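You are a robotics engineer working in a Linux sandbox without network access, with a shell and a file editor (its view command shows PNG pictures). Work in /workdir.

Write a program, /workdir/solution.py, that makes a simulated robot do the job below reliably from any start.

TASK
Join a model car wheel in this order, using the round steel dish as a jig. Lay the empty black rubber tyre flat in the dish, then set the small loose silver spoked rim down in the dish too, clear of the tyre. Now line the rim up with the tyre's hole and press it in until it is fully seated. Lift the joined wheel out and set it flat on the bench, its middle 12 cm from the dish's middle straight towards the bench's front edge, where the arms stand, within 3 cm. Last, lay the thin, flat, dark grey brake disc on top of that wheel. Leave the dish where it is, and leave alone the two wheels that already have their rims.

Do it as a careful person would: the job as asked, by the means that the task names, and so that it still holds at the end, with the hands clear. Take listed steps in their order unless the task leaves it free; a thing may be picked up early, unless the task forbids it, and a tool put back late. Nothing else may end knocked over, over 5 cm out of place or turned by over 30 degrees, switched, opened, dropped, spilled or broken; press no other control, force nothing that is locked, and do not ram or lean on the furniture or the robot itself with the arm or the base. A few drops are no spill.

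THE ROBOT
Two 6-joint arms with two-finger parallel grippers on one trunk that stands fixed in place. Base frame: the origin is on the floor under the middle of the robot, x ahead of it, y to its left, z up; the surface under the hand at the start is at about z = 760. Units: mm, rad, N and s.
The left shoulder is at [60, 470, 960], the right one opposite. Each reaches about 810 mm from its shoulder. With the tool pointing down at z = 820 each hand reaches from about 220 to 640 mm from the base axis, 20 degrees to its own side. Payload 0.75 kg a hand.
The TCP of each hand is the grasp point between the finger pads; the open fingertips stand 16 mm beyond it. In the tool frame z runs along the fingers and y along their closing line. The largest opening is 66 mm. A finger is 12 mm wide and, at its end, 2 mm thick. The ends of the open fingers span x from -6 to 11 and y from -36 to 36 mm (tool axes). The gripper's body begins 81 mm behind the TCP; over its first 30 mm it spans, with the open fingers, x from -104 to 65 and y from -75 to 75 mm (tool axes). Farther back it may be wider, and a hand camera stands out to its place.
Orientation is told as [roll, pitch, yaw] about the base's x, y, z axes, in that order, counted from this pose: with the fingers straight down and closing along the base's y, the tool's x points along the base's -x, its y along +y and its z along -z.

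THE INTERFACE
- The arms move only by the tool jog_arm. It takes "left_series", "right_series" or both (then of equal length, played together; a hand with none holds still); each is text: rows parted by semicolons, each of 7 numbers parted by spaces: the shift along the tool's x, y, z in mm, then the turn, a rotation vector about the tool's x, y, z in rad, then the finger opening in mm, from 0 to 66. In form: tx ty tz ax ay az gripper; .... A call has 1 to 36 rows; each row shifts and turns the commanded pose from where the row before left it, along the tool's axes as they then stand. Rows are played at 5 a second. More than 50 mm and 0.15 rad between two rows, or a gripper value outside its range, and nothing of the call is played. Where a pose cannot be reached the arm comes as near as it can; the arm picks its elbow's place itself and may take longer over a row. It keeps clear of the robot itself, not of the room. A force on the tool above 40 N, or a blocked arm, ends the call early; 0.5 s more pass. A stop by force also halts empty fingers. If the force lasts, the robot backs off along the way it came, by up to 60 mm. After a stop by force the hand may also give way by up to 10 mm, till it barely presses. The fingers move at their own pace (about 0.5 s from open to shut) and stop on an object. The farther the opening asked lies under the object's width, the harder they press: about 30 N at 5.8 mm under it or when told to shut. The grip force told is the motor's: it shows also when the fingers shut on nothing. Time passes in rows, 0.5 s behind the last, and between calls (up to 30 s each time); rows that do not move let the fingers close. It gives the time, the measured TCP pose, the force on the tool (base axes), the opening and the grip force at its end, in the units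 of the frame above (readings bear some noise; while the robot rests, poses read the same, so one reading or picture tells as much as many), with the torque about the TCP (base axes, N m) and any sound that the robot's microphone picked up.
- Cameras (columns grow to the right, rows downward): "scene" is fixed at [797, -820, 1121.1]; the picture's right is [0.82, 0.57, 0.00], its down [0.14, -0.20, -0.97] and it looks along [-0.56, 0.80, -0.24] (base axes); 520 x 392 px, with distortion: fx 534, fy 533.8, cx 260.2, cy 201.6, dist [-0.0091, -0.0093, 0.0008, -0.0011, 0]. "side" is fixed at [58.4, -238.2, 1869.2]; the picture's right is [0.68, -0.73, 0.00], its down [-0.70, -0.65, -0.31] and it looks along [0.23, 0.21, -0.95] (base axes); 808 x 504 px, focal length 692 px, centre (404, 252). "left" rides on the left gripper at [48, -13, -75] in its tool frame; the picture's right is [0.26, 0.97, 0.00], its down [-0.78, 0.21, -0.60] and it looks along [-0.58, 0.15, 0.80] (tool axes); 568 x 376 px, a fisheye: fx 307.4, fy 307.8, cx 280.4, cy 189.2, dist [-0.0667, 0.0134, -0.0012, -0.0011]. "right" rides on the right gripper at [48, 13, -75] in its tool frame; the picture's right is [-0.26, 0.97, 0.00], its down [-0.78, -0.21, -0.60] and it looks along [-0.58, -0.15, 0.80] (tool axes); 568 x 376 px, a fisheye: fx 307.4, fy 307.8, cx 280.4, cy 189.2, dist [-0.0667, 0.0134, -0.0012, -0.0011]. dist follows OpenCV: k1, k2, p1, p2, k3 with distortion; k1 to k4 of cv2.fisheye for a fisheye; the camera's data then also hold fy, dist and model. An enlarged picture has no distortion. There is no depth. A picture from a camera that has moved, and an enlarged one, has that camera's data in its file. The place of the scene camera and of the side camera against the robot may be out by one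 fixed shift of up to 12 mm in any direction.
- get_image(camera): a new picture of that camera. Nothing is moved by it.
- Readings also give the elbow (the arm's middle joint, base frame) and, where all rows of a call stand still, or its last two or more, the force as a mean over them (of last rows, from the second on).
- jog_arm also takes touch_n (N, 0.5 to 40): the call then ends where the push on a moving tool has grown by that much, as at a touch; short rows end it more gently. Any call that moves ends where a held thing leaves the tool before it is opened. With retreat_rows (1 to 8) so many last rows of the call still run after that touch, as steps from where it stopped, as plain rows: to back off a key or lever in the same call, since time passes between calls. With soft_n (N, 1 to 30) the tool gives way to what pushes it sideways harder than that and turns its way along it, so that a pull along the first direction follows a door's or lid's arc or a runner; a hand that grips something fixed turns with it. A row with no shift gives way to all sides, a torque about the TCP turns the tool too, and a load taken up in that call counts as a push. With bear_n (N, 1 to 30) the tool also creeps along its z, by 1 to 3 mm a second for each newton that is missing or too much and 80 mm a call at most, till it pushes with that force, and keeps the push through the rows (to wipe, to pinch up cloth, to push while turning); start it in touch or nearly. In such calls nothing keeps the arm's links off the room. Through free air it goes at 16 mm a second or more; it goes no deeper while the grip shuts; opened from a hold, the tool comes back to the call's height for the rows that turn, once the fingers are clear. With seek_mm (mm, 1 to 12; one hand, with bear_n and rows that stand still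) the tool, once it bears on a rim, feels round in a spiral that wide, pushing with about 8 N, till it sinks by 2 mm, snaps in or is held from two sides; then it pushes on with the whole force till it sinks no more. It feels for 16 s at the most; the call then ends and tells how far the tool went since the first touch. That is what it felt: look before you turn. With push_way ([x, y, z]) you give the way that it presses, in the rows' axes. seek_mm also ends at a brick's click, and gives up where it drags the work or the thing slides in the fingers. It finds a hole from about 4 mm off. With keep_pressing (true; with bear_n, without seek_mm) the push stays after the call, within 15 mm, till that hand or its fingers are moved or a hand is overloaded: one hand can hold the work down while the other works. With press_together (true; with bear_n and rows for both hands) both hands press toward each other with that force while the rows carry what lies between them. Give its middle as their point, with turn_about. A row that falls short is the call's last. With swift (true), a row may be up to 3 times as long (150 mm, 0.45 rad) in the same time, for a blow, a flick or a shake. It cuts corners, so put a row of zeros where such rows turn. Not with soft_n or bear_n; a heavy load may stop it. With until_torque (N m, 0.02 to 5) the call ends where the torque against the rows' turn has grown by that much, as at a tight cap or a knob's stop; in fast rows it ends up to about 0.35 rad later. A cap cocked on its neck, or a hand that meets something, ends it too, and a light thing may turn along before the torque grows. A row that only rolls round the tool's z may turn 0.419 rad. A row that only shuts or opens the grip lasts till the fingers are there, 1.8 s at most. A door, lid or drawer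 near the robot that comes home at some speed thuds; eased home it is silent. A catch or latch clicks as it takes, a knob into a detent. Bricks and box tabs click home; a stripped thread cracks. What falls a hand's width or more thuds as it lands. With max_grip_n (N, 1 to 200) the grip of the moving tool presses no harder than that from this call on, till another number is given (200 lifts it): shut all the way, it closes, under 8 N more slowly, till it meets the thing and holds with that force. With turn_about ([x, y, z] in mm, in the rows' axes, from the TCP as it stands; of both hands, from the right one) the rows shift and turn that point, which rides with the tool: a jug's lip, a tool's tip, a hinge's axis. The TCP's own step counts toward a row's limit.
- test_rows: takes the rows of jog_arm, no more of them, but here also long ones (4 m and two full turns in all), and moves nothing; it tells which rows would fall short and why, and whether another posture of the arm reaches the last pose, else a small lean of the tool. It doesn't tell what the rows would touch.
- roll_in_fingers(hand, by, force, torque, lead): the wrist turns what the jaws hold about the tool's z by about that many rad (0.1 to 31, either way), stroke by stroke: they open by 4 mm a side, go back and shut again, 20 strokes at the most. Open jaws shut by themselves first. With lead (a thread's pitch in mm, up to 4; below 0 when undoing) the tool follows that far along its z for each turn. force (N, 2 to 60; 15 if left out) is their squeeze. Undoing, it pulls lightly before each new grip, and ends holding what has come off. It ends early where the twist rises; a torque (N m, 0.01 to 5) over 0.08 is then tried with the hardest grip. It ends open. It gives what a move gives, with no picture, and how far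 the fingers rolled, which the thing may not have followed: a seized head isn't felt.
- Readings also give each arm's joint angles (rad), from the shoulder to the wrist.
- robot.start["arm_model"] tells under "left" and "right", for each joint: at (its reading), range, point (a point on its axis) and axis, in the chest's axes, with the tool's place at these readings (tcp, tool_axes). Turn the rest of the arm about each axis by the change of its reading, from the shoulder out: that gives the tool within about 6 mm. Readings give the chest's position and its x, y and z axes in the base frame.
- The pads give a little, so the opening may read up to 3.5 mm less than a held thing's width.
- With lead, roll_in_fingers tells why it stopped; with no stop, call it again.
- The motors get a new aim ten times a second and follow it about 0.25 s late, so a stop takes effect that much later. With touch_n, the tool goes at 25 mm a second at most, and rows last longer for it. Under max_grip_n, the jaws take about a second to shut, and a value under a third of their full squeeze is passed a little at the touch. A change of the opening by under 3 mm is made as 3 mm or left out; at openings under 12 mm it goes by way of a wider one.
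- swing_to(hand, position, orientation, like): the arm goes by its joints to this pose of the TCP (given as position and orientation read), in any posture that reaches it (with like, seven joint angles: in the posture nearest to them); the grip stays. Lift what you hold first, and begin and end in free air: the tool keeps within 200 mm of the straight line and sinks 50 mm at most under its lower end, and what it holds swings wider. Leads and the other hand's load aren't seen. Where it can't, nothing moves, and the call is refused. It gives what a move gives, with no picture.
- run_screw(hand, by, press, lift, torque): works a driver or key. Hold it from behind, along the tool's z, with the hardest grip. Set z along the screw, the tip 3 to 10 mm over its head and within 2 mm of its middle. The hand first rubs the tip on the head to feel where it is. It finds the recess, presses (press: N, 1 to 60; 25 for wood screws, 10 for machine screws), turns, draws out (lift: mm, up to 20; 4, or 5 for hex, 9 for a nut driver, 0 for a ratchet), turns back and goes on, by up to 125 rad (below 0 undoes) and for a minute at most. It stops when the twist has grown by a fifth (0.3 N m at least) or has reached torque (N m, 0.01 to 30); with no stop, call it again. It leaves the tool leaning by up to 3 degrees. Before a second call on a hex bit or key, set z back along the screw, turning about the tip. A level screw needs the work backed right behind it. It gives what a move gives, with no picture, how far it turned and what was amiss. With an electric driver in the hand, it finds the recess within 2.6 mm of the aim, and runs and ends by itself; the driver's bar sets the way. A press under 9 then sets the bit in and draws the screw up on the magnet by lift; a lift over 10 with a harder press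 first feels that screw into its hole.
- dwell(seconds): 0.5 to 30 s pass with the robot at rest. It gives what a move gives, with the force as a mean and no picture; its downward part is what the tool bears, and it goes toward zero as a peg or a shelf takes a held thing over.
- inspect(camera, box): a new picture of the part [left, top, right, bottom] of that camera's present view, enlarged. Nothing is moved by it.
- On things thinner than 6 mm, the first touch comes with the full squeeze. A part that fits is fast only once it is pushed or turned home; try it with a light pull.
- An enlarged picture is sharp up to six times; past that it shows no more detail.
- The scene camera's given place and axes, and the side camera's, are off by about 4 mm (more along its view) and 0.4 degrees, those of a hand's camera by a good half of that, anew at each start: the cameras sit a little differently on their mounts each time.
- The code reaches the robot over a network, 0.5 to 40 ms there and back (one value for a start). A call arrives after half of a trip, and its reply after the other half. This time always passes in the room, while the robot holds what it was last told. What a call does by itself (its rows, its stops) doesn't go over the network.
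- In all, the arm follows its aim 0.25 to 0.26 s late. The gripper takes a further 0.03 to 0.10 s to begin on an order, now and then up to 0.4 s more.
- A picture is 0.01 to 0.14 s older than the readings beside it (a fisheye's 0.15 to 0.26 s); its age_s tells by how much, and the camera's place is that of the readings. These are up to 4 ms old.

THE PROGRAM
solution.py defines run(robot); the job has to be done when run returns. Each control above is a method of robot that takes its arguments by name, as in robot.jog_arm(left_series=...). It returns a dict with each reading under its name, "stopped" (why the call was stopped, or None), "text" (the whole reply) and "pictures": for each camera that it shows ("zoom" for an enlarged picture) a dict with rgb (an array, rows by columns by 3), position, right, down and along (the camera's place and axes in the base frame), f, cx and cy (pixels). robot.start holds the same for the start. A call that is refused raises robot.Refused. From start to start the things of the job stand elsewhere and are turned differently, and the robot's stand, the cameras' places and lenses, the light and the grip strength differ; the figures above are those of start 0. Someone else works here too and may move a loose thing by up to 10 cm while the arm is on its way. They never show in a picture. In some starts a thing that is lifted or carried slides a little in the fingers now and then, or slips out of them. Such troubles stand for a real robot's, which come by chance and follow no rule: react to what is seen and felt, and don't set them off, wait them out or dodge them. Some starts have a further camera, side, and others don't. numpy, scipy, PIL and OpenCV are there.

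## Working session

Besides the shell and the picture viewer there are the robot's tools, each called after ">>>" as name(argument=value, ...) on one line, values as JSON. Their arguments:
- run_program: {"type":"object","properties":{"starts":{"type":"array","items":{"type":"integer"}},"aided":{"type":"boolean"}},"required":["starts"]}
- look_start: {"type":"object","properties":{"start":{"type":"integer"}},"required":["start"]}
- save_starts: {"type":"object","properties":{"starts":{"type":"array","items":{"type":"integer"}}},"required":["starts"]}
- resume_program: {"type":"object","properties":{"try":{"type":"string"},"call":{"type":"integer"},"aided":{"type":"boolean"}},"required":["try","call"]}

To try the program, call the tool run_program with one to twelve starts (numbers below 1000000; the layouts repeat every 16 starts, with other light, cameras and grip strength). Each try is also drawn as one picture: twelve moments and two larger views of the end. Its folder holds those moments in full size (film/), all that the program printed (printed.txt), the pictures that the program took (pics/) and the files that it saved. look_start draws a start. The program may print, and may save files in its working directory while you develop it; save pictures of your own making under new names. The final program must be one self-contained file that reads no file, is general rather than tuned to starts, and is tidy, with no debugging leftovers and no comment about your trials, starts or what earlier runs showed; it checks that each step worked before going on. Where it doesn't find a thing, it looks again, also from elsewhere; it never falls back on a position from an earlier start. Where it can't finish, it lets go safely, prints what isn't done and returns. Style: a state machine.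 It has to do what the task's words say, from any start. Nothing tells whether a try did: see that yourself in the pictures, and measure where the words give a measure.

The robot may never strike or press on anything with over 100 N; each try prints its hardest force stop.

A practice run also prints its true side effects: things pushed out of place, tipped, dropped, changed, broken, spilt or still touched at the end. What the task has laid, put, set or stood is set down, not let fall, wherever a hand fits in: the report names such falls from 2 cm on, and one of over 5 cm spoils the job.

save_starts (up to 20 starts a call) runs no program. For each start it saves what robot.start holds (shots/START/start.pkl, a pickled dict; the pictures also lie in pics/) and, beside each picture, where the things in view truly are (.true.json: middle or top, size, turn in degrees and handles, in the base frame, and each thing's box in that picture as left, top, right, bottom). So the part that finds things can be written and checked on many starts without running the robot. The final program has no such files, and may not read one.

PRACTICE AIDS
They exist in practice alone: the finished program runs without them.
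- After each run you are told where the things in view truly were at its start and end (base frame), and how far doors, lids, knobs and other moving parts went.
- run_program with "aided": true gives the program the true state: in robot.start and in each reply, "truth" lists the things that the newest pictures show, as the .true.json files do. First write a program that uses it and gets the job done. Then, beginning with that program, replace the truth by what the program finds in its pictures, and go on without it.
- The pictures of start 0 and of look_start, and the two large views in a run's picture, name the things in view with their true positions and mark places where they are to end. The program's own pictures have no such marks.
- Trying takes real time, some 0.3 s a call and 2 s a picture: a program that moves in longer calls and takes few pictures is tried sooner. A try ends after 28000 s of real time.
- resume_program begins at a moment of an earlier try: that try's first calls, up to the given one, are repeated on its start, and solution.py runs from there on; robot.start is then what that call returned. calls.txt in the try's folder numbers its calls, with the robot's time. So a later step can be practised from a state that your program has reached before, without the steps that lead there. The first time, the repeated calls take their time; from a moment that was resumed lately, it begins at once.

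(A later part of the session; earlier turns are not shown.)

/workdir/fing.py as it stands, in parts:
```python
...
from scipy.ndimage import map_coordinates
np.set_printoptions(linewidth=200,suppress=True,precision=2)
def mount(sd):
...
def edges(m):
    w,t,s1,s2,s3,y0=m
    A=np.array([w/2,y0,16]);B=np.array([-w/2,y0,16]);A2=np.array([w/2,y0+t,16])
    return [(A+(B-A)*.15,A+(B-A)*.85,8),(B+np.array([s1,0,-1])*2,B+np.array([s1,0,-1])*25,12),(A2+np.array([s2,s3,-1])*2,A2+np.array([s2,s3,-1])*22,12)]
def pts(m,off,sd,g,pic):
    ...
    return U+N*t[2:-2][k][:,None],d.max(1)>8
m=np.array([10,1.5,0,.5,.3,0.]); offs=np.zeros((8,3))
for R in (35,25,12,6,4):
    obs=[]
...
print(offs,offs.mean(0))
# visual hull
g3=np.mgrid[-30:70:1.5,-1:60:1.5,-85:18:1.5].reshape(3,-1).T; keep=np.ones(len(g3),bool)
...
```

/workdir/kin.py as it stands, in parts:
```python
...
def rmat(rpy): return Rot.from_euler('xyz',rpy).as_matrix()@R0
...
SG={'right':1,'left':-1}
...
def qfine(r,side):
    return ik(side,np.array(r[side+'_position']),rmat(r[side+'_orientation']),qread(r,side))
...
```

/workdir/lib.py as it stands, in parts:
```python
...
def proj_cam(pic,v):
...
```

View /workdir/v/m.png

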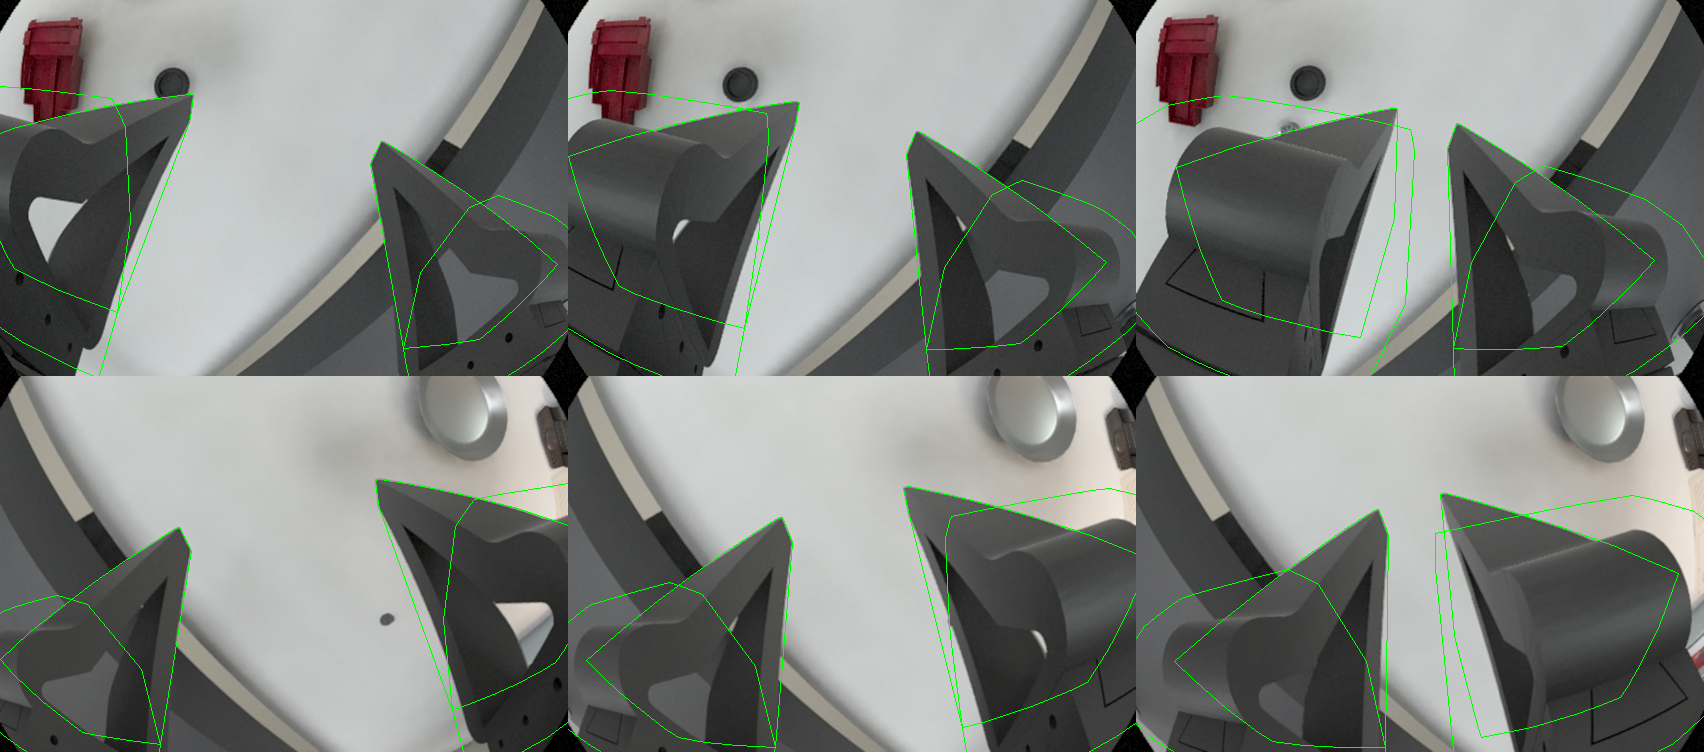

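```bash
cd /workdir; python3 - <<'EOF'
s=open('fing.py').read()
s=s[:s.index('# visual hull')]
s=s.replace("w,t,s1,s2,s3,y0=m","w,t,s1,s2,s3,y0,s4=m").replace("B+np.array([s1,0,-1])*2,B+np.array([s1,0,-1])*25","B+np.array([s1,s4,-1])*2,B+np.array([s1,s4,-1])*30").replace("np.array([s2,s3,-1])*22","np.array([s2,s3,-1])*26")
s=s.replace("[w/2,y0,16]","[w/2+2.5,y0,16]").replace("[-w/2,y0,16]","[-w/2+2.5,y0,16]").replace("[w/2,y0+t,16]","[w/2+2.5,y0+t,16]")
s=s.replace("m=np.array([10,1.5,0,.5,.3,0.])","m=np.array([10,1.8,-.17,.2,.44,0.,0.05])").replace("x[:6]","x[:7]").replace("x[6:]","x[7:]").replace("(35,25,12,6,4)","(35,25,12,8,6,4,3,3)").replace("precision=2","precision=3")
open('fing.py','w').write(s)
EOF
python3 fing.py
```

```text
35 [ 9.945  1.918 -0.358  0.218  0.407 -0.113  0.099] 0.3730193370281577
25 [ 9.785  2.062 -0.365  0.216  0.408 -0.114  0.1  ] 0.3479426986294869
12 [ 9.878  1.985 -0.36   0.203  0.433 -0.096  0.099] 0.2827400423631341
8 [ 9.871  2.053 -0.358  0.201  0.434 -0.085  0.098] 0.25884725369376743
6 [ 9.872  2.089 -0.357  0.2    0.435 -0.083  0.098] 0.2526754473954542
4 [ 9.891  2.041 -0.357  0.198  0.441 -0.082  0.098] 0.2504376584761929
3 [ 9.884  2.047 -0.356  0.198  0.441 -0.084  0.098] 0.2522072081346647
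3 [ 9.882  2.044 -0.357  0.198  0.441 -0.084  0.098] 0.2528212391377949
[[-3.439 -0.997 -1.445]
 [-1.995 -0.157  3.838]
 [-3.435 -0.868  5.08 ]
 [ 0.418  2.219 -0.384]
 [-3.899  1.271  0.82 ]
 [ 2.32  -0.333 -2.453]
 [ 0.26   0.223 -2.421]
 [-2.783  0.885 -0.968]] [-1.569  0.28   0.258]
```

```bash
cd /workdir; cat > vis.py <<'EOF'
import numpy as np,cv2
from scipy.ndimage import map_coordinates
from scipy.optimize import least_squares
from kin import *
from lib import proj_cam
def mount(sd):
    m=SG[sd]; a=np.array([-0.577,-m*0.153,0.8025]); r=np.array([-m*0.256,0.9667,0]); a/=np.linalg.norm(a); r-=a*(a@r); r/=np.linalg.norm(r)
    return np.array([48,m*12.7,-75.]),np.c_[r,np.cross(a,r),a]
FPARTS=[np.array([[7.45,0,16],[7.45,2.05,16],[-2.45,0,16],[-2.45,2.05,16],[19,5.7,-42],[19,27.6,-42],[-26,6.5,-50],[-26,31,-50]]),
        np.array([[x,y,z] for x,z in ((19,-36),(27,-43),(27,-66),(-30,-66),(-26,-50)) for y in (6.5,32)])]
def finger_mask(pic,o,M,g,margin):
    mask=np.zeros(pic['rgb'].shape[:2],np.uint8)
    for sg in (-1,1):
        for part in FPARTS:
            X=part*[1,sg,1]+[0,sg*g/2,0]
            X=np.vstack([X[:,None]+(X[None]-X[:,None])*t for t in (0,.25,.5)]).reshape(-1,3)
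            v=(X-o)@M; u=proj_cam(pic,v[v[:,2]>3])
            cv2.fillConvexPoly(mask,cv2.convexHull(np.clip(u,-2e4,2e4).astype(np.int32)),1)
    k=int(margin*pic['f']/100)*2+1
    return cv2.dilate(mask,cv2.getStructuringElement(cv2.MORPH_ELLIPSE,(k,k)))
class View:
    def __init__(s,pic,o,M,mask):
        s.pic=pic; s.o=o; s.M=M; s.gray=cv2.GaussianBlur(pic['rgb'].astype(np.float32).mean(2),(0,0),0.7); s.free=1-mask
        if pic.get('model')=='fisheye':
            h,w=mask.shape; y,x=np.mgrid[:h,:w]; s.free=s.free*(np.hypot(x-pic['cx'],y-pic['cy'])<280)
        s.free=s.free.astype(np.uint8); s.free[[0,-1]]=0; s.free[:,[0,-1]]=0
    def px(s,P): P=np.asarray(P,float); return proj_cam(s.pic,(P.reshape(-1,3)-s.o)@s.M).reshape(P.shape[:-1]+(2,))
    def sample(s,P):
        u=s.px(P); c=[u[...,1],u[...,0]]
        return map_coordinates(s.gray,c,order=1),map_coordinates(s.free,c,order=0)>0
SHAPES=dict(tyre=[(12.75,2.6),(12.75,7.4),(10.4,10)],disc=[(6.5,0),(6.5,1.8)],dish=[(43.0,16.5)],rim=[(7.4,0),(7.75,7.7)])
ANG=np.linspace(0,2*np.pi,120,endpoint=False); U=np.c_[np.cos(ANG),np.sin(ANG),0*ANG]
def outline(o,foot,shape,z):
    "points of the silhouette on the level z, one for each outward direction"
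    C=np.array([foot+[0,0,h] for r,h in shape]); s=(z-o[2])/(C[:,2]-o[2]); C=o+(C-o)*s[:,None]; R=np.array([r for r,h in shape])*s
    k=(U@C.T+R).argmax(1); return C[k]+U*R[k][:,None]
def fit_outline(v,foot,shape,spans=(3,1.5,.7),free_z=True):
    foot=np.array(foot,float)
    for span in spans:
        z=foot[2]+shape[-1][1]; X=outline(v.o,foot,shape,z); px=np.linalg.norm(foot-v.o)/v.pic['f']; span=max(span,2.5*px)
        t=np.arange(-span,span,px/4); val,ok=v.sample(X[:,None]+U[:,None]*t[None,:,None])
        d=val[:,6:]-val[:,:-6]; k=d.argmax(1); ok=ok.all(1); good=ok&(d.max(1)>0.03*val.mean(1))
        E=X+U*t[3:-3][k][:,None]
        if good.sum()<25: return None
        f=lambda x:((outline(v.o,np.r_[x,foot[2]][:3],shape,z)-E)*U).sum(1)
        x=least_squares(lambda x:f(x)[good],foot[:3 if free_z else 2],loss='cauchy',f_scale=max(span/8,px/2)).x
        r=f(x); foot=np.r_[x,foot[2]][:3]
    inl=good&(np.abs(r)<max(.25,px*.6,shape[0][0]*.012))
    return foot,inl.sum()/120,ok.sum()/120,r,good
def ring_search(v,foot,shape,reach,step):
    g=np.arange(-reach,reach+.01,step); z=foot[2]+shape[-1][1]; X=outline(v.o,foot,shape,z)[::3]; u=U[::3]
    D=np.stack(np.meshgrid(g,g,[0]),-1).reshape(-1,1,3)
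    a,oa=v.sample(D+X+u*step); b,ob=v.sample(D+X-u*step)
    sc=(np.clip(np.log((a+5)/(b+5)),-.1,.3)*(oa&ob)).mean(1); k=sc.argmax()
    return foot+D[k,0],sc[k]
EOF
cat > cal1.py <<'EOF'
import pickle,sys,glob,json
from vis import *
np.set_printoptions(linewidth=200,suppress=True,precision=1)
OFFS=np.array([[-3.439,-0.997,-1.445],[-1.995,-0.157,3.838],[-3.435,-0.868,5.08],[0.418,2.219,-0.384],[-3.899,1.271,0.82],[2.32,-0.333,-2.453],[0.26,0.223,-2.421],[-2.783,0.885,-0.968]])
N=dict(tyre='front model tyre',rim='front silver model wheel',dish='steel parts dish',disc='grey brake disc')
OBS={}
for si,s in enumerate((3,4,6,13)):
    P=pickle.load(open(f'runs/006_start{s}/pics.pkl','rb'))
    T={}
    for f in glob.glob(f'shots/{s}/pics/*.true.json'):
        for t in json.load(open(f))['things']: T[t['name']]=t
    for bi,base in enumerate((0,22)):
        obs=[]
        for i in [0]+list(range(8,22)):
            p=P[base+i]; sd=p['side']; o,M=mount(sd); o=o+OFFS[si*2+bi]; r=p['r']; R=rmat(r[sd+'_orientation']); c=np.array(r[sd+'_position'])
            v=View(p['pic'],c+R@o,R@M,finger_mask(p['pic'],o,M,66,1.5))
            for n in ('tyre','dish','disc','rim'):
                t=np.r_[T[N[n]]['centre'][:2],760.]
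                if not v.sample(t[None])[1][0] and n!='dish': continue
                f,sc=ring_search(v,t,SHAPES[n],26,1.5)
                o_=fit_outline(v,f,SHAPES[n],free_z=n in('dish','tyre'))
                if o_ is None or o_[1]<(0.5 if n!='rim' else .4) or sc<.08: continue
                obs.append(dict(i=i,n=n,q=qfine(r,sd),tool=R.T@(o_[0]+[0,0,SHAPES[n][-1][1]/2]-c),o=o,t=t+[0,0,SHAPES[n][-1][1]/2],err=o_[0]-t,inl=o_[1],side=sd))
        OBS[s,sd]=obs
        print(s,sd,len(obs),' '.join('%s%d:%s'%(b['n'][0::3],b['i'],b['err'].round().astype(int)) for b in obs if b['n']=='dish'))
pickle.dump(OBS,open('obs.pkl','wb'))
EOF
python3 cal1.py
```

```text
3 left 33 dh10:[0 3 0] dh12:[2 1 0] dh13:[0 2 0] dh15:[3 1 1] dh21:[0 0 3]
3 right 30 dh13:[-9  3  1] dh16:[-6 -6 -9] dh17:[-11  -1  -8] dh19:[-12   0  -4] dh20:[-10   4   0]
4 left 30 dh10:[-4 -6  9] dh12:[-1 -6  7] dh13:[-6 -8  8] dh14:[-3 -3 -1] dh21:[-12 -11  -3]
4 right 33 dh8:[-7  8 -6] dh13:[-4 12  8] dh14:[-6  7  3] dh17:[-12  10  -1] dh19:[-8 11  4] dh20:[-7 13  7]
6 left 31 dh10:[-2  4 -2] dh12:[-11   2  -3] dh13:[ 0  7 -2] dh14:[-15   3  -6] dh15:[-15  -5  -3] dh21:[ 1 17 -4]
6 right 37 dh0:[-6 -7 -4] dh9:[-6 -2  2] dh11:[-5 -2  2] dh13:[-6 -1  2] dh16:[-5 -6 -5] dh20:[-5 -1  1]
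13 left 39 dh10:[ 0 14 -8] dh12:[ 0 10 -7] dh13:[ 2 14 -5] dh15:[ 2  8 -3]
13 right 41 dh8:[-1 -1  4] dh10:[ 1 -2  2] dh12:[ 1 -2  2] dh14:[ 0 -1  2] dh17:[-1 -1  2] dh18:[-2  2  1] dh21:[-1  1  2]
```

```bash
cd /workdir; cat > cal2.py <<'EOF'
import pickle
from vis import *
np.set_printoptions(linewidth=200,suppress=True,precision=1)
OBS=pickle.load(open('obs.pkl','rb'))
def grav(q): return np.array([np.sin(q[1]+.2),np.sin(q[1]+q[2]),np.sin(q[1]+q[2]+q[4])])
def res1(b,dq,base,ks):
    p,R=fk(b['side'],b['q']+dq); X=R.T@(b['t']+base-p)-b['o']; Y=b['tool']-b['o']; d=np.linalg.norm(Y)
    e=(X/np.linalg.norm(X)-Y/d)*d
    return np.r_[e,(np.linalg.norm(X)-d*ks.get(b['n'],1))*(0.3 if b['n'] in ks else 0)]
for mode in ('off','off+base','off+grav'):
  print(mode)
  for k,obs in OBS.items():
    def res(x):
        o=[]
        for b in obs:
            dq=x[:6]/57.3
            if mode=='off+grav': g=grav(b['q']); dq=dq+np.array([0,x[11]*(g[0]+g[1]*.6-1),x[12]*(g[1]-1),0,x[13]*g[2],0])/57.3
            o.append(res1(b,dq,x[6:9] if mode=='off+base' else 0,dict(tyre=1+x[9]/100,dish=1+x[10]/100)))
        return np.r_[np.concatenate(o),x*.1]
    x=least_squares(res,np.zeros(14),loss='cauchy',f_scale=1).x; r=res(x)[:-14].reshape(-1,4); e=np.linalg.norm(r[:,:3],axis=1)
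    print(k,x[:6],x[6:9] if mode=='off+base' else x[11:],x[9:11],'med %.2f p80 %.2f'%(np.median(e),np.percentile(e,80)),'depth %.1f'%(np.median(np.abs(r[r[:,3]!=0,3]))/.3))
EOF
python3 cal2.py
```

```text
off
(3, 'left') [-0.  -0.2  0.1  0.5 -0.2  0.9] [0. 0. 0.] [3.4 1. ] med 0.38 p80 0.57 depth 0.4
(3, 'right') [ 1.1  0.2 -0.2 -2.8 -0.2 -1.2] [0. 0. 0.] [ 2.3 -0. ] med 0.40 p80 0.57 depth 1.5
(4, 'left') [ 0.8  0.9 -0.7 -3.6  0.7  1. ] [0. 0. 0.] [ 3.1 -0.8] med 0.96 p80 1.29 depth 1.7
(4, 'right') [ 0.1  0.4 -0.8 -2.1  1.6 -2.4] [0. 0. 0.] [4.  1.3] med 0.74 p80 1.18 depth 1.3
(6, 'left') [-0.1 -0.6  0.9  0.7 -1.3 -4.9] [0. 0. 0.] [4.  0.4] med 0.47 p80 0.80 depth 1.0
(6, 'right') [ 0.8  0.4 -0.4 -1.6 -0.7  0.3] [0. 0. 0.] [2.5 0.3] med 0.38 p80 0.68 depth 0.8
(13, 'left') [-0.1 -0.6  0.9  2.2 -2.2  0.3] [0. 0. 0.] [ 2.5 -0.1] med 0.67 p80 1.04 depth 1.0
(13, 'right') [-0.2 -0.3  0.3  0.6 -0.3 -0.5] [0. 0. 0.] [3.1 1.1] med 0.29 p80 0.44 depth 0.7
off+base
(3, 'left') [-0.1  0.2 -0.1  0.4 -0.2  0.9] [ 0.7 -0.2 -2.6] [3.5 1. ] med 0.40 p80 0.52 depth 0.6
(3, 'right') [ 0.9  0.6 -0.7 -3.1 -0.3 -1.3] [ 3.5 -0.8 -2.1] [ 2.2 -0. ] med 0.23 p80 0.39 depth 1.7
(4, 'left') [ 1.   1.3 -0.  -3.7  0.6  1.1] [-4.3  4.  -8.6] [ 3.4 -1. ] med 0.55 p80 0.75 depth 1.8
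(4, 'right') [ 0.4  0.2  0.2 -1.7  1.6 -2.2] [-8.  -1.3 -1.5] [3.3 0.2] med 0.29 p80 0.51 depth 1.3
(6, 'left') [-0.2  0.1  0.2  0.6 -1.3 -5. ] [ 3.4 -0.4 -3.5] [4.2 0.5] med 0.35 p80 0.55 depth 1.0
(6, 'right') [ 0.6  0.1 -0.5 -1.8 -0.7  0.2] [ 3.2 -0.9  2.1] [2.7 0.7] med 0.27 p80 0.42 depth 0.7
(13, 'left') [-0.5 -0.2 -0.3  1.7 -2.6  0. ] [11.5 -2.5  1.1] [2.9 1.1] med 0.32 p80 0.49 depth 1.0
(13, 'right') [-0.2 -0.1  0.1  0.6 -0.3 -0.5] [ 0.9  1.1 -1. ] [3.1 1.2] med 0.28 p80 0.37 depth 0.7
off+grav
(3, 'left') [-0.1 -0.3  0.2  0.5 -0.3  0.9] [0.  0.9 0.2] [3.5 1. ] med 0.32 p80 0.54 depth 0.6
(3, 'right') [ 1.1  0.2 -0.4 -2.8 -0.1 -1.2] [ 0.1 -0.8 -0. ] [ 2.3 -0.1] med 0.38 p80 0.57 depth 1.6
(4, 'left') [ 0.8  0.9 -0.6 -3.6  0.6  0.9] [-0.2  0.7  0.2] [ 3.  -0.8] med 0.99 p80 1.31 depth 1.8
(4, 'right') [ 0.   0.9 -1.5 -2.   2.1 -2.4] [-0.2 -3.5  0.1] [3.8 1.1] med 0.67 p80 1.14 depth 1.2
(6, 'left') [-0.1 -0.9  1.1  0.7 -1.5 -5. ] [0.7 1.1 0.1] [4.2 0.3] med 0.39 p80 0.58 depth 0.8
(6, 'right') [ 0.7 -0.  -0.3 -1.5 -0.8  0.3] [ 1.  -0.1 -0. ] [2.4 0.3] med 0.40 p80 0.59 depth 0.5
(13, 'left') [-0.1 -0.8  0.9  2.2 -2.2  0.2] [ 0.8 -0.3  0.1] [ 2.3 -0.6] med 0.60 p80 0.95 depth 1.1
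(13, 'right') [-0.2 -0.2  0.4  0.6 -0.3 -0.6] [-0.2  0.8  0.2] [3.1 1.1] med 0.23 p80 0.33 depth 0.6
```

```bash
cd /workdir; mkdir -p src; cat > src/a_kin.py <<'EOF'
import cv2
import numpy as np
from scipy.ndimage import map_coordinates
from scipy.optimize import least_squares, minimize
from scipy.spatial.transform import Rotation

# ---------------------------------------------------------------- kinematics

SIGN = {"right": 1, "left": -1}
UP = np.array([0.0, 0.0, 1.0])
TOOL_DOWN = np.diag([-1.0, 1.0, -1.0])
UPPER_ARM = np.array([60.0, 0.0, 300.0])
FOREARM = 300.0
WRIST_TO_TCP = 199.8


def rot_y(a):
    c, s = np.cos(a), np.sin(a)
    return np.array([[c, 0, s], [0, 1, 0], [-s, 0, c]])


def rot_z(a):
    c, s = np.cos(a), np.sin(a)
    return np.array([[c, -s, 0], [s, c, 0], [0, 0, 1.0]])


def unit(v):
    return v / np.linalg.norm(v)


def gap(a, b):
    """Distance of two points as seen from above."""
    return float(np.hypot(a[0] - b[0], a[1] - b[1]))


def level(point, z):
    return np.array([point[0], point[1], z], float)


def shoulder(side):
    return np.array([60.0, -470.0 * SIGN[side], 960.0])


def forward(side, q):
    """Position and axes of the TCP at six joint angles."""
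    m = SIGN[side]
    R = rot_z(m * q[0]) @ rot_y(q[1])
    p = shoulder(side) + R @ UPPER_ARM
    R = R @ rot_y(q[2])
    p = p + R[:, 2] * FOREARM
    R = R @ rot_z(m * q[3]) @ rot_y(q[4]) @ rot_z(m * q[5])
    return p + R[:, 2] * WRIST_TO_TCP, R


def inverse(side, p, R, roll_near=2.0):
    """Joint angles for a TCP pose, elbow up; None where it is out of reach."""
    m = SIGN[side]
    w = p - R[:, 2] * WRIST_TO_TCP - shoulder(side)
    heading, radius = np.arctan2(w[1], w[0]), np.hypot(w[0], w[1])
    upper, crank = np.linalg.norm(UPPER_ARM), np.arctan2(UPPER_ARM[0], UPPER_ARM[2])
    cos_bend = (w @ w - upper ** 2 - FOREARM ** 2) / (2 * upper * FOREARM)
    if abs(cos_bend) > 1:
        return None
    bend = np.arccos(cos_bend)
    lift = np.arctan2(radius, w[2]) - np.arctan2(FOREARM * np.sin(bend), upper + FOREARM * cos_bend)
    W = (rot_z(heading) @ rot_y(lift + bend)).T @ R
    roll = m * np.arctan2(W[2, 1], -W[2, 0])
    roll += 2 * np.pi * np.round((roll_near - roll) / (2 * np.pi))
    return np.array([m * heading, lift - crank, bend + crank, m * np.arctan2(W[1, 2], W[0, 2]),
                     np.arccos(np.clip(W[2, 2], -1, 1)), roll])


def leaned(heading, lean):
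    """Tool axes with level jaws, the fingers leaning towards `heading` and the camera above them."""
    return rot_z(heading) @ rot_y(np.pi - lean) @ rot_z(np.pi)


def read_pose(reply, side):
    axes = Rotation.from_euler("xyz", reply[side + "_orientation"]).as_matrix() @ TOOL_DOWN
    return np.array(reply[side + "_position"], float), axes


EOF
cat > src/b_vis.py <<'EOF'
# -------------------------------------------------------------------- vision

# Each part is a stack of level circles (radius, height above its foot).
OUTLINES = {
    "tyre": [(12.85, 2.6), (10.4, 10.0), (12.85, 7.4)],
    "rim": [(7.4, 0.0), (7.75, 7.7)],
    "disc": [(6.5, 0.0), (6.5, 1.8)],
    "dish": [(43.2, 16.5)],
}
SPOKE_HEIGHT = 7.3
TURNS = np.linspace(0, 2 * np.pi, 120, endpoint=False)
OUTWARD = np.stack([np.cos(TURNS), np.sin(TURNS), 0 * TURNS], 1)

# One finger in tool axes, y counted outward from its pad: three edges near the tip and two hulls.
FINGER_EDGES = [((6.0, 0, 16), (-1.0, 0, 16)), ((-3.2, 0.2, 14), (-13.2, 2.9, -14)),
                ((7.85, 2.9, 14), (12.6, 13.5, -10))]
FINGER_HULLS = [
    np.array([[7.45, 0, 16], [7.45, 2.05, 16], [-2.45, 0, 16], [-2.45, 2.05, 16],
              [19, 5.7, -42], [19, 27.6, -42], [-26, 6.5, -50], [-26, 31, -50]]),
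    np.array([[x, y, z] for x, z in ((19, -36), (27, -43), (27, -66), (-30, -66), (-26, -50))
              for y in (6.5, 32)]),
]


def to_pixels(picture, v):
    """Pixel places of points given in the camera's axes."""
    x, y, z = v[..., 0], v[..., 1], v[..., 2]
    if picture.get("model") == "fisheye":
        r = np.maximum(np.hypot(x, y), 1e-9)
        a = np.arctan2(r, z)
        k = picture["dist"]
        scale = a * (1 + k[0] * a ** 2 + k[1] * a ** 4 + k[2] * a ** 6 + k[3] * a ** 8) / r
        scale = np.where(a < 1.3, scale, 10 / r)
    else:
        scale = 1 / np.maximum(z, 1e-3)
    return np.stack([picture["cx"] + picture["f"] * x * scale,
                     picture["cy"] + picture.get("fy", picture["f"]) * y * scale], -1)


def on_finger(points, side, opening):
    return np.asarray(points, float) * [1, side, 1] + [0, side * opening / 2, 0]


def grey(picture):
    return cv2.GaussianBlur(picture["rgb"].astype(np.float32).mean(2), (0, 0), 0.7)


def pick_values(image, pixels, order=1):
    return map_coordinates(image, [pixels[..., 1], pixels[..., 0]], order=order)


def fit_fingertips(picture, origin, axes, opening):
    """The camera's true place on the hand, from the fingers' edges; also the share of edges that fit."""
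    image = np.log(grey(picture) + 5)
    share = np.linspace(0, 1, 12)[:, None]
    points, normals = [], []
    for side in (-1, 1):
        inside = to_pixels(picture, (on_finger([2, 2, 6], side, opening) - origin) @ axes)
        for a, b in FINGER_EDGES:
            edge = on_finger(a + share * np.subtract(b, a), side, opening)
            px = to_pixels(picture, (edge - origin) @ axes)
            normal = unit((px[-1] - px[0])[::-1] * [1, -1])
            points.append(edge)
            normals.append(np.tile(normal * np.sign(normal @ (px.mean(0) - inside)), (len(edge), 1)))
    points, normals = np.vstack(points), np.vstack(normals)
    px_per_mm = picture["f"] / 100

    across = np.arange(-7, 7.1, 0.5)
    places = origin + np.stack(np.meshgrid(across, across, np.arange(-12, 12.1, 3)), -1).reshape(-1, 3) @ axes.T
    px = to_pixels(picture, (points - places[:, None]) @ axes)
    step = normals * 0.5 * px_per_mm
    contrast = np.clip(pick_values(image, px + step) - pick_values(image, px - step), 0, 0.6)
    origin = places[contrast.mean(1).argmax()]

    image = grey(picture)
    for span in (1.2, 0.6):
        t = np.arange(-span * px_per_mm, span * px_per_mm, 0.25)
        px = to_pixels(picture, (points - origin) @ axes)
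        values = pick_values(image, px[:, None] + normals[:, None] * t[:, None])
        edge = px + normals * t[2:-2][(values[:, 4:] - values[:, :-4]).argmax(1)][:, None]
        fit = least_squares(lambda o: ((to_pixels(picture, (points - o) @ axes) - edge) * normals).sum(1),
                            origin, loss="cauchy", f_scale=0.7)
        origin = fit.x
    return origin, float(np.mean(np.abs(fit.fun) < 0.2 * px_per_mm))


def finger_mask(picture, origin, axes, opening, margin):
    mask = np.zeros(picture["rgb"].shape[:2], np.uint8)
    for side in (-1, 1):
        for hull in FINGER_HULLS:
            corners = on_finger(hull, side, opening)
            chords = [corners[:, None] + (corners - corners[:, None]) * t for t in (0, 0.25, 0.5)]
            v = (np.reshape(chords, (-1, 3)) - origin) @ axes
            px = np.clip(to_pixels(picture, v[v[:, 2] > 0.35 * np.hypot(v[:, 0], v[:, 1])]), -2e4, 2e4)
            if len(px) > 2:
                cv2.fillConvexPoly(mask, cv2.convexHull(px.astype(np.int32)), 1)
    size = 2 * int(np.ceil(margin * picture["f"] / 100)) + 1
    return cv2.dilate(mask, cv2.getStructuringElement(cv2.MORPH_ELLIPSE, (size, size)))


class View:
    """A hand camera's picture with the camera's true pose; the fingers are masked out."""

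    def __init__(self, picture, origin, axes, hidden):
        self.picture, self.origin, self.axes = picture, origin, axes
        self.image = grey(picture)
        self.free = (hidden == 0).astype(np.uint8)
        if picture.get("model") == "fisheye":
            rows, columns = np.indices(hidden.shape)
            self.free[np.hypot(columns - picture["cx"], rows - picture["cy"]) > 0.9 * picture["f"]] = 0
        self.free[[0, -1]] = 0
        self.free[:, [0, -1]] = 0

    def pixels(self, points):
        return to_pixels(self.picture, (np.asarray(points, float) - self.origin) @ self.axes)

    def sample(self, points):
        """Brightness at points in space, and whether each of them is in sight."""
        px = self.pixels(points)
        return pick_values(self.image, px), pick_values(self.free, px, order=0) > 0

    def resolution(self, point):
        return np.linalg.norm(point - self.origin) / self.picture["f"]

    def on_level(self, point, z):
        """Where the line of sight through a point meets a level."""
        return self.origin + (point - self.origin) * (z - self.origin[2]) / (point[2] - self.origin[2])

    def plan(self, corner, size, step):
        """A level patch redrawn as seen from straight above; x runs along the columns."""
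        x, y = np.meshgrid(np.arange(0, size[0], step), np.arange(0, size[1], step))
        values, seen = self.sample(corner + np.stack([x, y, 0 * x], -1))
        return values.astype(np.float32), seen


def silhouette(eye, foot, kind, z):
    """A part's outline as thrown from the eye onto the level z, one point for each outward direction."""
    radii, heights = np.array(OUTLINES[kind]).T
    centres = foot + heights[:, None] * UP
    scale = (z - eye[2]) / (centres[:, 2] - eye[2])
    centres, radii = eye + (centres - eye) * scale[:, None], radii * scale
    outer = (OUTWARD @ centres.T + radii).argmax(1)
    return centres[outer] + OUTWARD * radii[outer, None]


def search_outline(view, foot, kind, reach, step):
    """The place within reach where a part's outline has most brightness outside and least inside."""
    ring, out = silhouette(view.origin, foot, kind, foot[2] + OUTLINES[kind][-1][1])[::3], OUTWARD[::3]
    grid = np.arange(-reach, reach + 0.01, step)
    shifts = np.stack(np.meshgrid(grid, grid, [0]), -1).reshape(-1, 1, 3)
    outside, seen_outside = view.sample(shifts + ring + out * step)
    inside, seen_inside = view.sample(shifts + ring - out * step)
    contrast = np.clip(np.log((outside + 5) / (inside + 5)), -0.1, 0.3) * (seen_outside & seen_inside)
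    return foot + shifts[contrast.mean(1).argmax(), 0]


def fit_outline(view, foot, kind, by_size=False):
    """Refine a part's foot on its outline; gives it with the shares of the outline that fit and are in sight."""
    count = 3 if by_size else 2
    pixel = view.resolution(foot)
    for span in (2.5, 1.2, 0.6):
        span = max(span, 2.5 * pixel)
        z = foot[2] + OUTLINES[kind][-1][1]
        ring = silhouette(view.origin, foot, kind, z)
        t = np.arange(-span, span, pixel / 4)
        values, seen = view.sample(ring[:, None] + OUTWARD[:, None] * t[:, None])
        rise = values[:, 6:] - values[:, :-6]
        seen = seen.all(1)
        good = seen & (rise.max(1) > 0.04 * values.mean(1))
        if good.sum() < 20:
            return foot, 0.0, seen.mean()
        edge = ring + OUTWARD * t[3:-3][rise.argmax(1)][:, None]

        def misses(x):
            return ((silhouette(view.origin, np.r_[x, foot[count:]], kind, z) - edge) * OUTWARD).sum(1)[good]

        fit = least_squares(misses, foot[:count], loss="cauchy", f_scale=max(span / 6, pixel / 2))
        foot = np.r_[fit.x, foot[count:]]
    tolerance = max(0.3, 0.7 * pixel, 0.02 * OUTLINES[kind][0][0])
    return foot, np.sum(np.abs(fit.fun) < tolerance) / len(TURNS), seen.mean()


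def spokedness(view, hubs):
    """For each point, the share of the variation round it that repeats eight times a turn."""
    turns = np.linspace(0, 2 * np.pi, 64, endpoint=False)
    rings = np.arange(2.4, 6.3, 0.6)[:, None, None] * np.stack([np.cos(turns), np.sin(turns), 0 * turns], 1)
    values, seen = view.sample(np.asarray(hubs)[..., None, None, :] + rings)
    values = np.log(values + 10)
    mean = (values * seen).sum(-1, keepdims=True) / np.maximum(seen.sum(-1, keepdims=True), 1)
    power = np.abs(np.fft.rfft((values - mean) * seen)[..., 3:28]) ** 2
    spokes = power[..., 5::8].sum(-1) / (power.sum(-1) + 0.3)
    return spokes.mean(-1)


def find_spokes(view, foot, reach):
    """The foot of the rim whose spoked face lies within reach, and how clear the spokes are."""
    grid = np.arange(-reach, reach + 0.01, 0.5)
    hubs = foot + SPOKE_HEIGHT * UP + np.stack(np.meshgrid(grid, grid, [0]), -1).reshape(-1, 3)
    hub = hubs[spokedness(view, hubs).argmax()]
    fit = minimize(lambda xy: -spokedness(view, level(xy, hub[2])), hub[:2], method="Nelder-Mead",
                   options={"initial_simplex": hub[:2] + np.array([[0, 0], [0.3, 0], [0, 0.3]]), "xatol": 0.02})
    return level(fit.x, foot[2]), -float(fit.fun)


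def darkness(view, foot, kind, inner, outer):
    """Brightness between two radii on a part's top, as a share of the brightness round the part."""
    radius, height = OUTLINES[kind][-1]
    top = foot + height * UP
    inside, seen = view.sample(top + np.linspace(inner, outer, 5)[:, None, None] * OUTWARD)
    around, seen_around = view.sample(silhouette(view.origin, foot, kind, top[2]) + 4 * OUTWARD)
    if seen.sum() < 30 or seen_around.sum() < 10:
        return 1.0
    return float(inside[seen].mean() / np.percentile(around[seen_around], 70))


def scan(view, corner, size):
    """What in a wide picture may be one of the parts: a list of (kind, foot)."""
    values, seen = view.plan(corner + 4 * UP, size, 1.0)
    if seen.sum() < 1000:
        return []
    values[~seen] = 0
    bench = cv2.morphologyEx(cv2.blur(values, (3, 3)), cv2.MORPH_CLOSE, np.ones((41, 41), np.uint8))
    ratio = np.where(seen, values / np.maximum(bench, 1), 1)
    found = []

    def blobs(limit):
        mask = cv2.morphologyEx((ratio < limit).astype(np.uint8), cv2.MORPH_CLOSE,
                                cv2.getStructuringElement(cv2.MORPH_ELLIPSE, (7, 7)))
        for contour in cv2.findContours(mask, cv2.RETR_LIST, cv2.CHAIN_APPROX_NONE)[0]:
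            centre, radius = cv2.minEnclosingCircle(contour)
            if cv2.contourArea(cv2.convexHull(contour)) > 0.4 * np.pi * radius ** 2:
                yield corner + [centre[0], centre[1], 0], radius

    def add(kind, foot, reach, least):
        if any(k == kind and gap(f, foot) < 6 for k, f in found):
            return
        foot, fits, in_sight = fit_outline(view, search_outline(view, foot, kind, reach, 1.0), kind, kind != "rim")
        if fits > least and fits > 0.7 * in_sight and abs(foot[2] - corner[2]) < 0.2 * (view.origin[2] - corner[2]):
            height = OUTLINES[kind][-1][1]
            foot = level(view.on_level(foot + height * UP, corner[2] + height), corner[2])
            shade = darkness(view, foot, kind, 0, 0.6 * OUTLINES[kind][0][0])
            if SHADES[kind][0] < shade < SHADES[kind][1]:
                found.append((kind, foot))

    for foot, radius in blobs(0.5):
        if 10 < radius < 20:
            add("tyre", foot, 4, 0.5)
        if 4.5 < radius < 10:
            add("disc", foot, 3, 0.5)
    for limit in (0.7, 0.85):
        for foot, radius in blobs(limit):
            if 5 < radius < 16 and all(gap(f, foot) > 10 for k, f in found if k != "disc"):
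                if view.sample(foot + 5 * OUTWARD + 7 * UP)[1].all():
                    found.append(("rim", foot))
    for foot in dish_votes(view, corner, size):
        add("dish", foot, 5, 0.4)
    return found


SHADES = {"tyre": (0, 0.4), "disc": (0, 0.55), "dish": (0.3, 2)}


def dish_votes(view, corner, size, step=2.0):
    """The likeliest places for the dish: rings of its size that are darker inside than outside."""
    radius, height = OUTLINES["dish"][0]
    values, seen = view.plan(corner + height * UP, size, step)
    seen = cv2.erode(seen.astype(np.uint8), np.ones((3, 3), np.uint8))
    slopes = [cv2.Sobel(np.log(values + 5), cv2.CV_32F, *d, ksize=3) * seen for d in ((1, 0), (0, 1))]
    steep = np.maximum(np.hypot(*slopes), 0.4)
    y, x = np.mgrid[-26:27, -26:27] * step
    r = np.maximum(np.hypot(x, y), 1)
    ring = np.exp(-((r - radius) / 2.5) ** 2)
    votes = sum(cv2.filter2D(s / steep, -1, ring * d / r / ring.sum(), borderType=cv2.BORDER_CONSTANT)
                for s, d in zip(slopes, (x, y)))
    for _ in range(2):
        row, column = np.unravel_index(votes.argmax(), votes.shape)
        if votes[row, column] > 0.15:
            yield corner + [column * step, row * step, 0]
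        cv2.circle(votes, (int(column), int(row)), 12, 0, -1)


EOF
cat > build.sh <<'EOF'
#!/bin/bash
cd /workdir; cat src/[a-z]_*.py > core.py
EOF
chmod +x build.sh; ./build.sh; cat > t_scan.py <<'EOF'
import pickle,glob,json,time
from core import *
from vis import mount
np.set_printoptions(linewidth=200,suppress=True,precision=1)
N=dict(tyre='front model tyre',rim='front silver model wheel',dish='steel parts dish',disc='grey brake disc')
for s in (3,4,6,13):
    P=pickle.load(open(f'runs/006_start{s}/pics.pkl','rb')); T={}
    for f in glob.glob(f'shots/{s}/pics/*.true.json'):
        for t in json.load(open(f))['things']: T[t['name']]=t
    for base in (0,22):
        sd=P[base]['side']; o0,M=mount(sd); t0=time.time()
        o,q=fit_fingertips(P[base+3]['pic'],o0,M,40); o2,q2=fit_fingertips(P[base+1]['pic'],o0,M,66); t1=time.time()
        hit={n:0 for n in N}; vis_={n:0 for n in N}; fp=[]
        for i in range(8,22):
            p=P[base+i]; c,R=read_pose(p['r'],sd)
            v=View(p['pic'],c+R@o,R@M,finger_mask(p['pic'],o,M,66,1.5))
            F=scan(v,np.array([200,-350,760.]),(440,740))
            for n in N:
                t=np.r_[T[N[n]]['centre'][:2],765]; vis_[n]+=v.sample(t+OUTWARD*(OUTLINES[n][0][0]+(10 if n!='dish' else 0)))[1].mean()>(.95 if n!='dish' else .6)
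                hit[n]+=any(k==n and gap(f,t)<28 for k,f in F)
            fp+=[(k,f[:2].round().astype(int).tolist()) for k,f in F if gap(f,T[N[k]]['centre'])>28]
        print(s,sd,o-o0,'%.2f'%q,o2-o0,'%.2f'%q2,'%.1fs %.2fs'%((t1-t0)/2,(time.time()-t1)/14),{n:(hit[n],int(vis_[n])) for n in N},len(fp),[f for f in fp if f[0]!='rim'],[f[1] for f in fp if f[0]=='rim' and f[1][0]<600 and gap(f[1],T[N['disc']]['centre'])>28][:6])
EOF
python3 t_scan.py
```

```text
3 left [-3.3 -1.  -1.8] 0.99 [-3.3 -1.  -1.6] 0.68 0.1s 0.11s {'tyre': (11, 8), 'rim': (9, 9), 'dish': (6, 4), 'disc': (7, 4)} 27 [('disc', [395, 107])] [[508, -46], [466, -56], [210, -6], [506, 62], [473, -9], [582, -128]]
3 right [-1.9 -0.1  3.5] 0.93 [-1.9 -0.1  3.7] 0.62 0.1s 0.10s {'tyre': (6, 5), 'rim': (4, 3), 'dish': (6, 5), 'disc': (13, 13)} 30 [('disc', [627, -3])] [[526, 86], [592, 35], [500, 96], [584, -275], [580, -279], [501, -44]]
4 left [-3.3 -0.9  4.8] 0.92 [-3.4 -0.8  4.9] 0.64 0.1s 0.11s {'tyre': (11, 7), 'rim': (9, 9), 'dish': (4, 4), 'disc': (5, 6)} 27 [('disc', [380, 97]), ('disc', [332, -232]), ('disc', [379, 96])] [[594, 231], [492, 55], [456, 13], [334, -228], [582, -106], [528, 106]]
4 right [ 0.6  2.3 -0.7] 0.94 [ 0.5  2.3 -0.5] 0.78 0.1s 0.10s {'tyre': (9, 8), 'rim': (3, 3), 'dish': (7, 4), 'disc': (11, 12)} 34 [('disc', [328, -179]), ('disc', [326, -179]), ('disc', [483, 160])] [[327, -177], [454, -306], [514, 77], [590, -126], [326, -175], [515, 84]]
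6 left [-3.7  1.2  0.4] 0.97 [-3.8  1.2  0.6] 0.68 0.1s 0.10s {'tyre': (10, 8), 'rim': (9, 9), 'dish': (7, 4), 'disc': (5, 4)} 32 [('disc', [374, 104])] [[492, 102], [500, 138], [488, 63], [468, -38], [505, -71], [468, -82]]
6 right [ 2.5 -0.3 -3. ] 0.99 [ 2.5 -0.3 -2.7] 0.71 0.1s 0.10s {'tyre': (11, 8), 'rim': (6, 4), 'dish': (7, 4), 'disc': (13, 13)} 25 [] [[464, -41], [464, -86], [588, -94], [585, -94], [448, -195], [462, -88]]
13 left [ 0.4  0.2 -2.7] 0.99 [ 0.4  0.2 -2.6] 0.74 0.1s 0.10s {'tyre': (11, 9), 'rim': (11, 11), 'dish': (5, 3), 'disc': (12, 11)} 33 [] [[493, 153], [518, 160], [582, -45], [501, 121], [510, 171], [486, 182]]
13 right [-2.6  1.  -1.4] 0.76 [-2.7  0.9 -1.1] 0.78 0.1s 0.10s {'tyre': (14, 10), 'rim': (7, 6), 'dish': (7, 5), 'disc': (11, 11)} 34 [('disc', [636, -30]), ('disc', [389, 152]), ('disc', [389, 153]), ('disc', [390, 151])] [[596, -44], [440, -340], [485, 177], [508, 174], [517, 160], [508, 152]]
```

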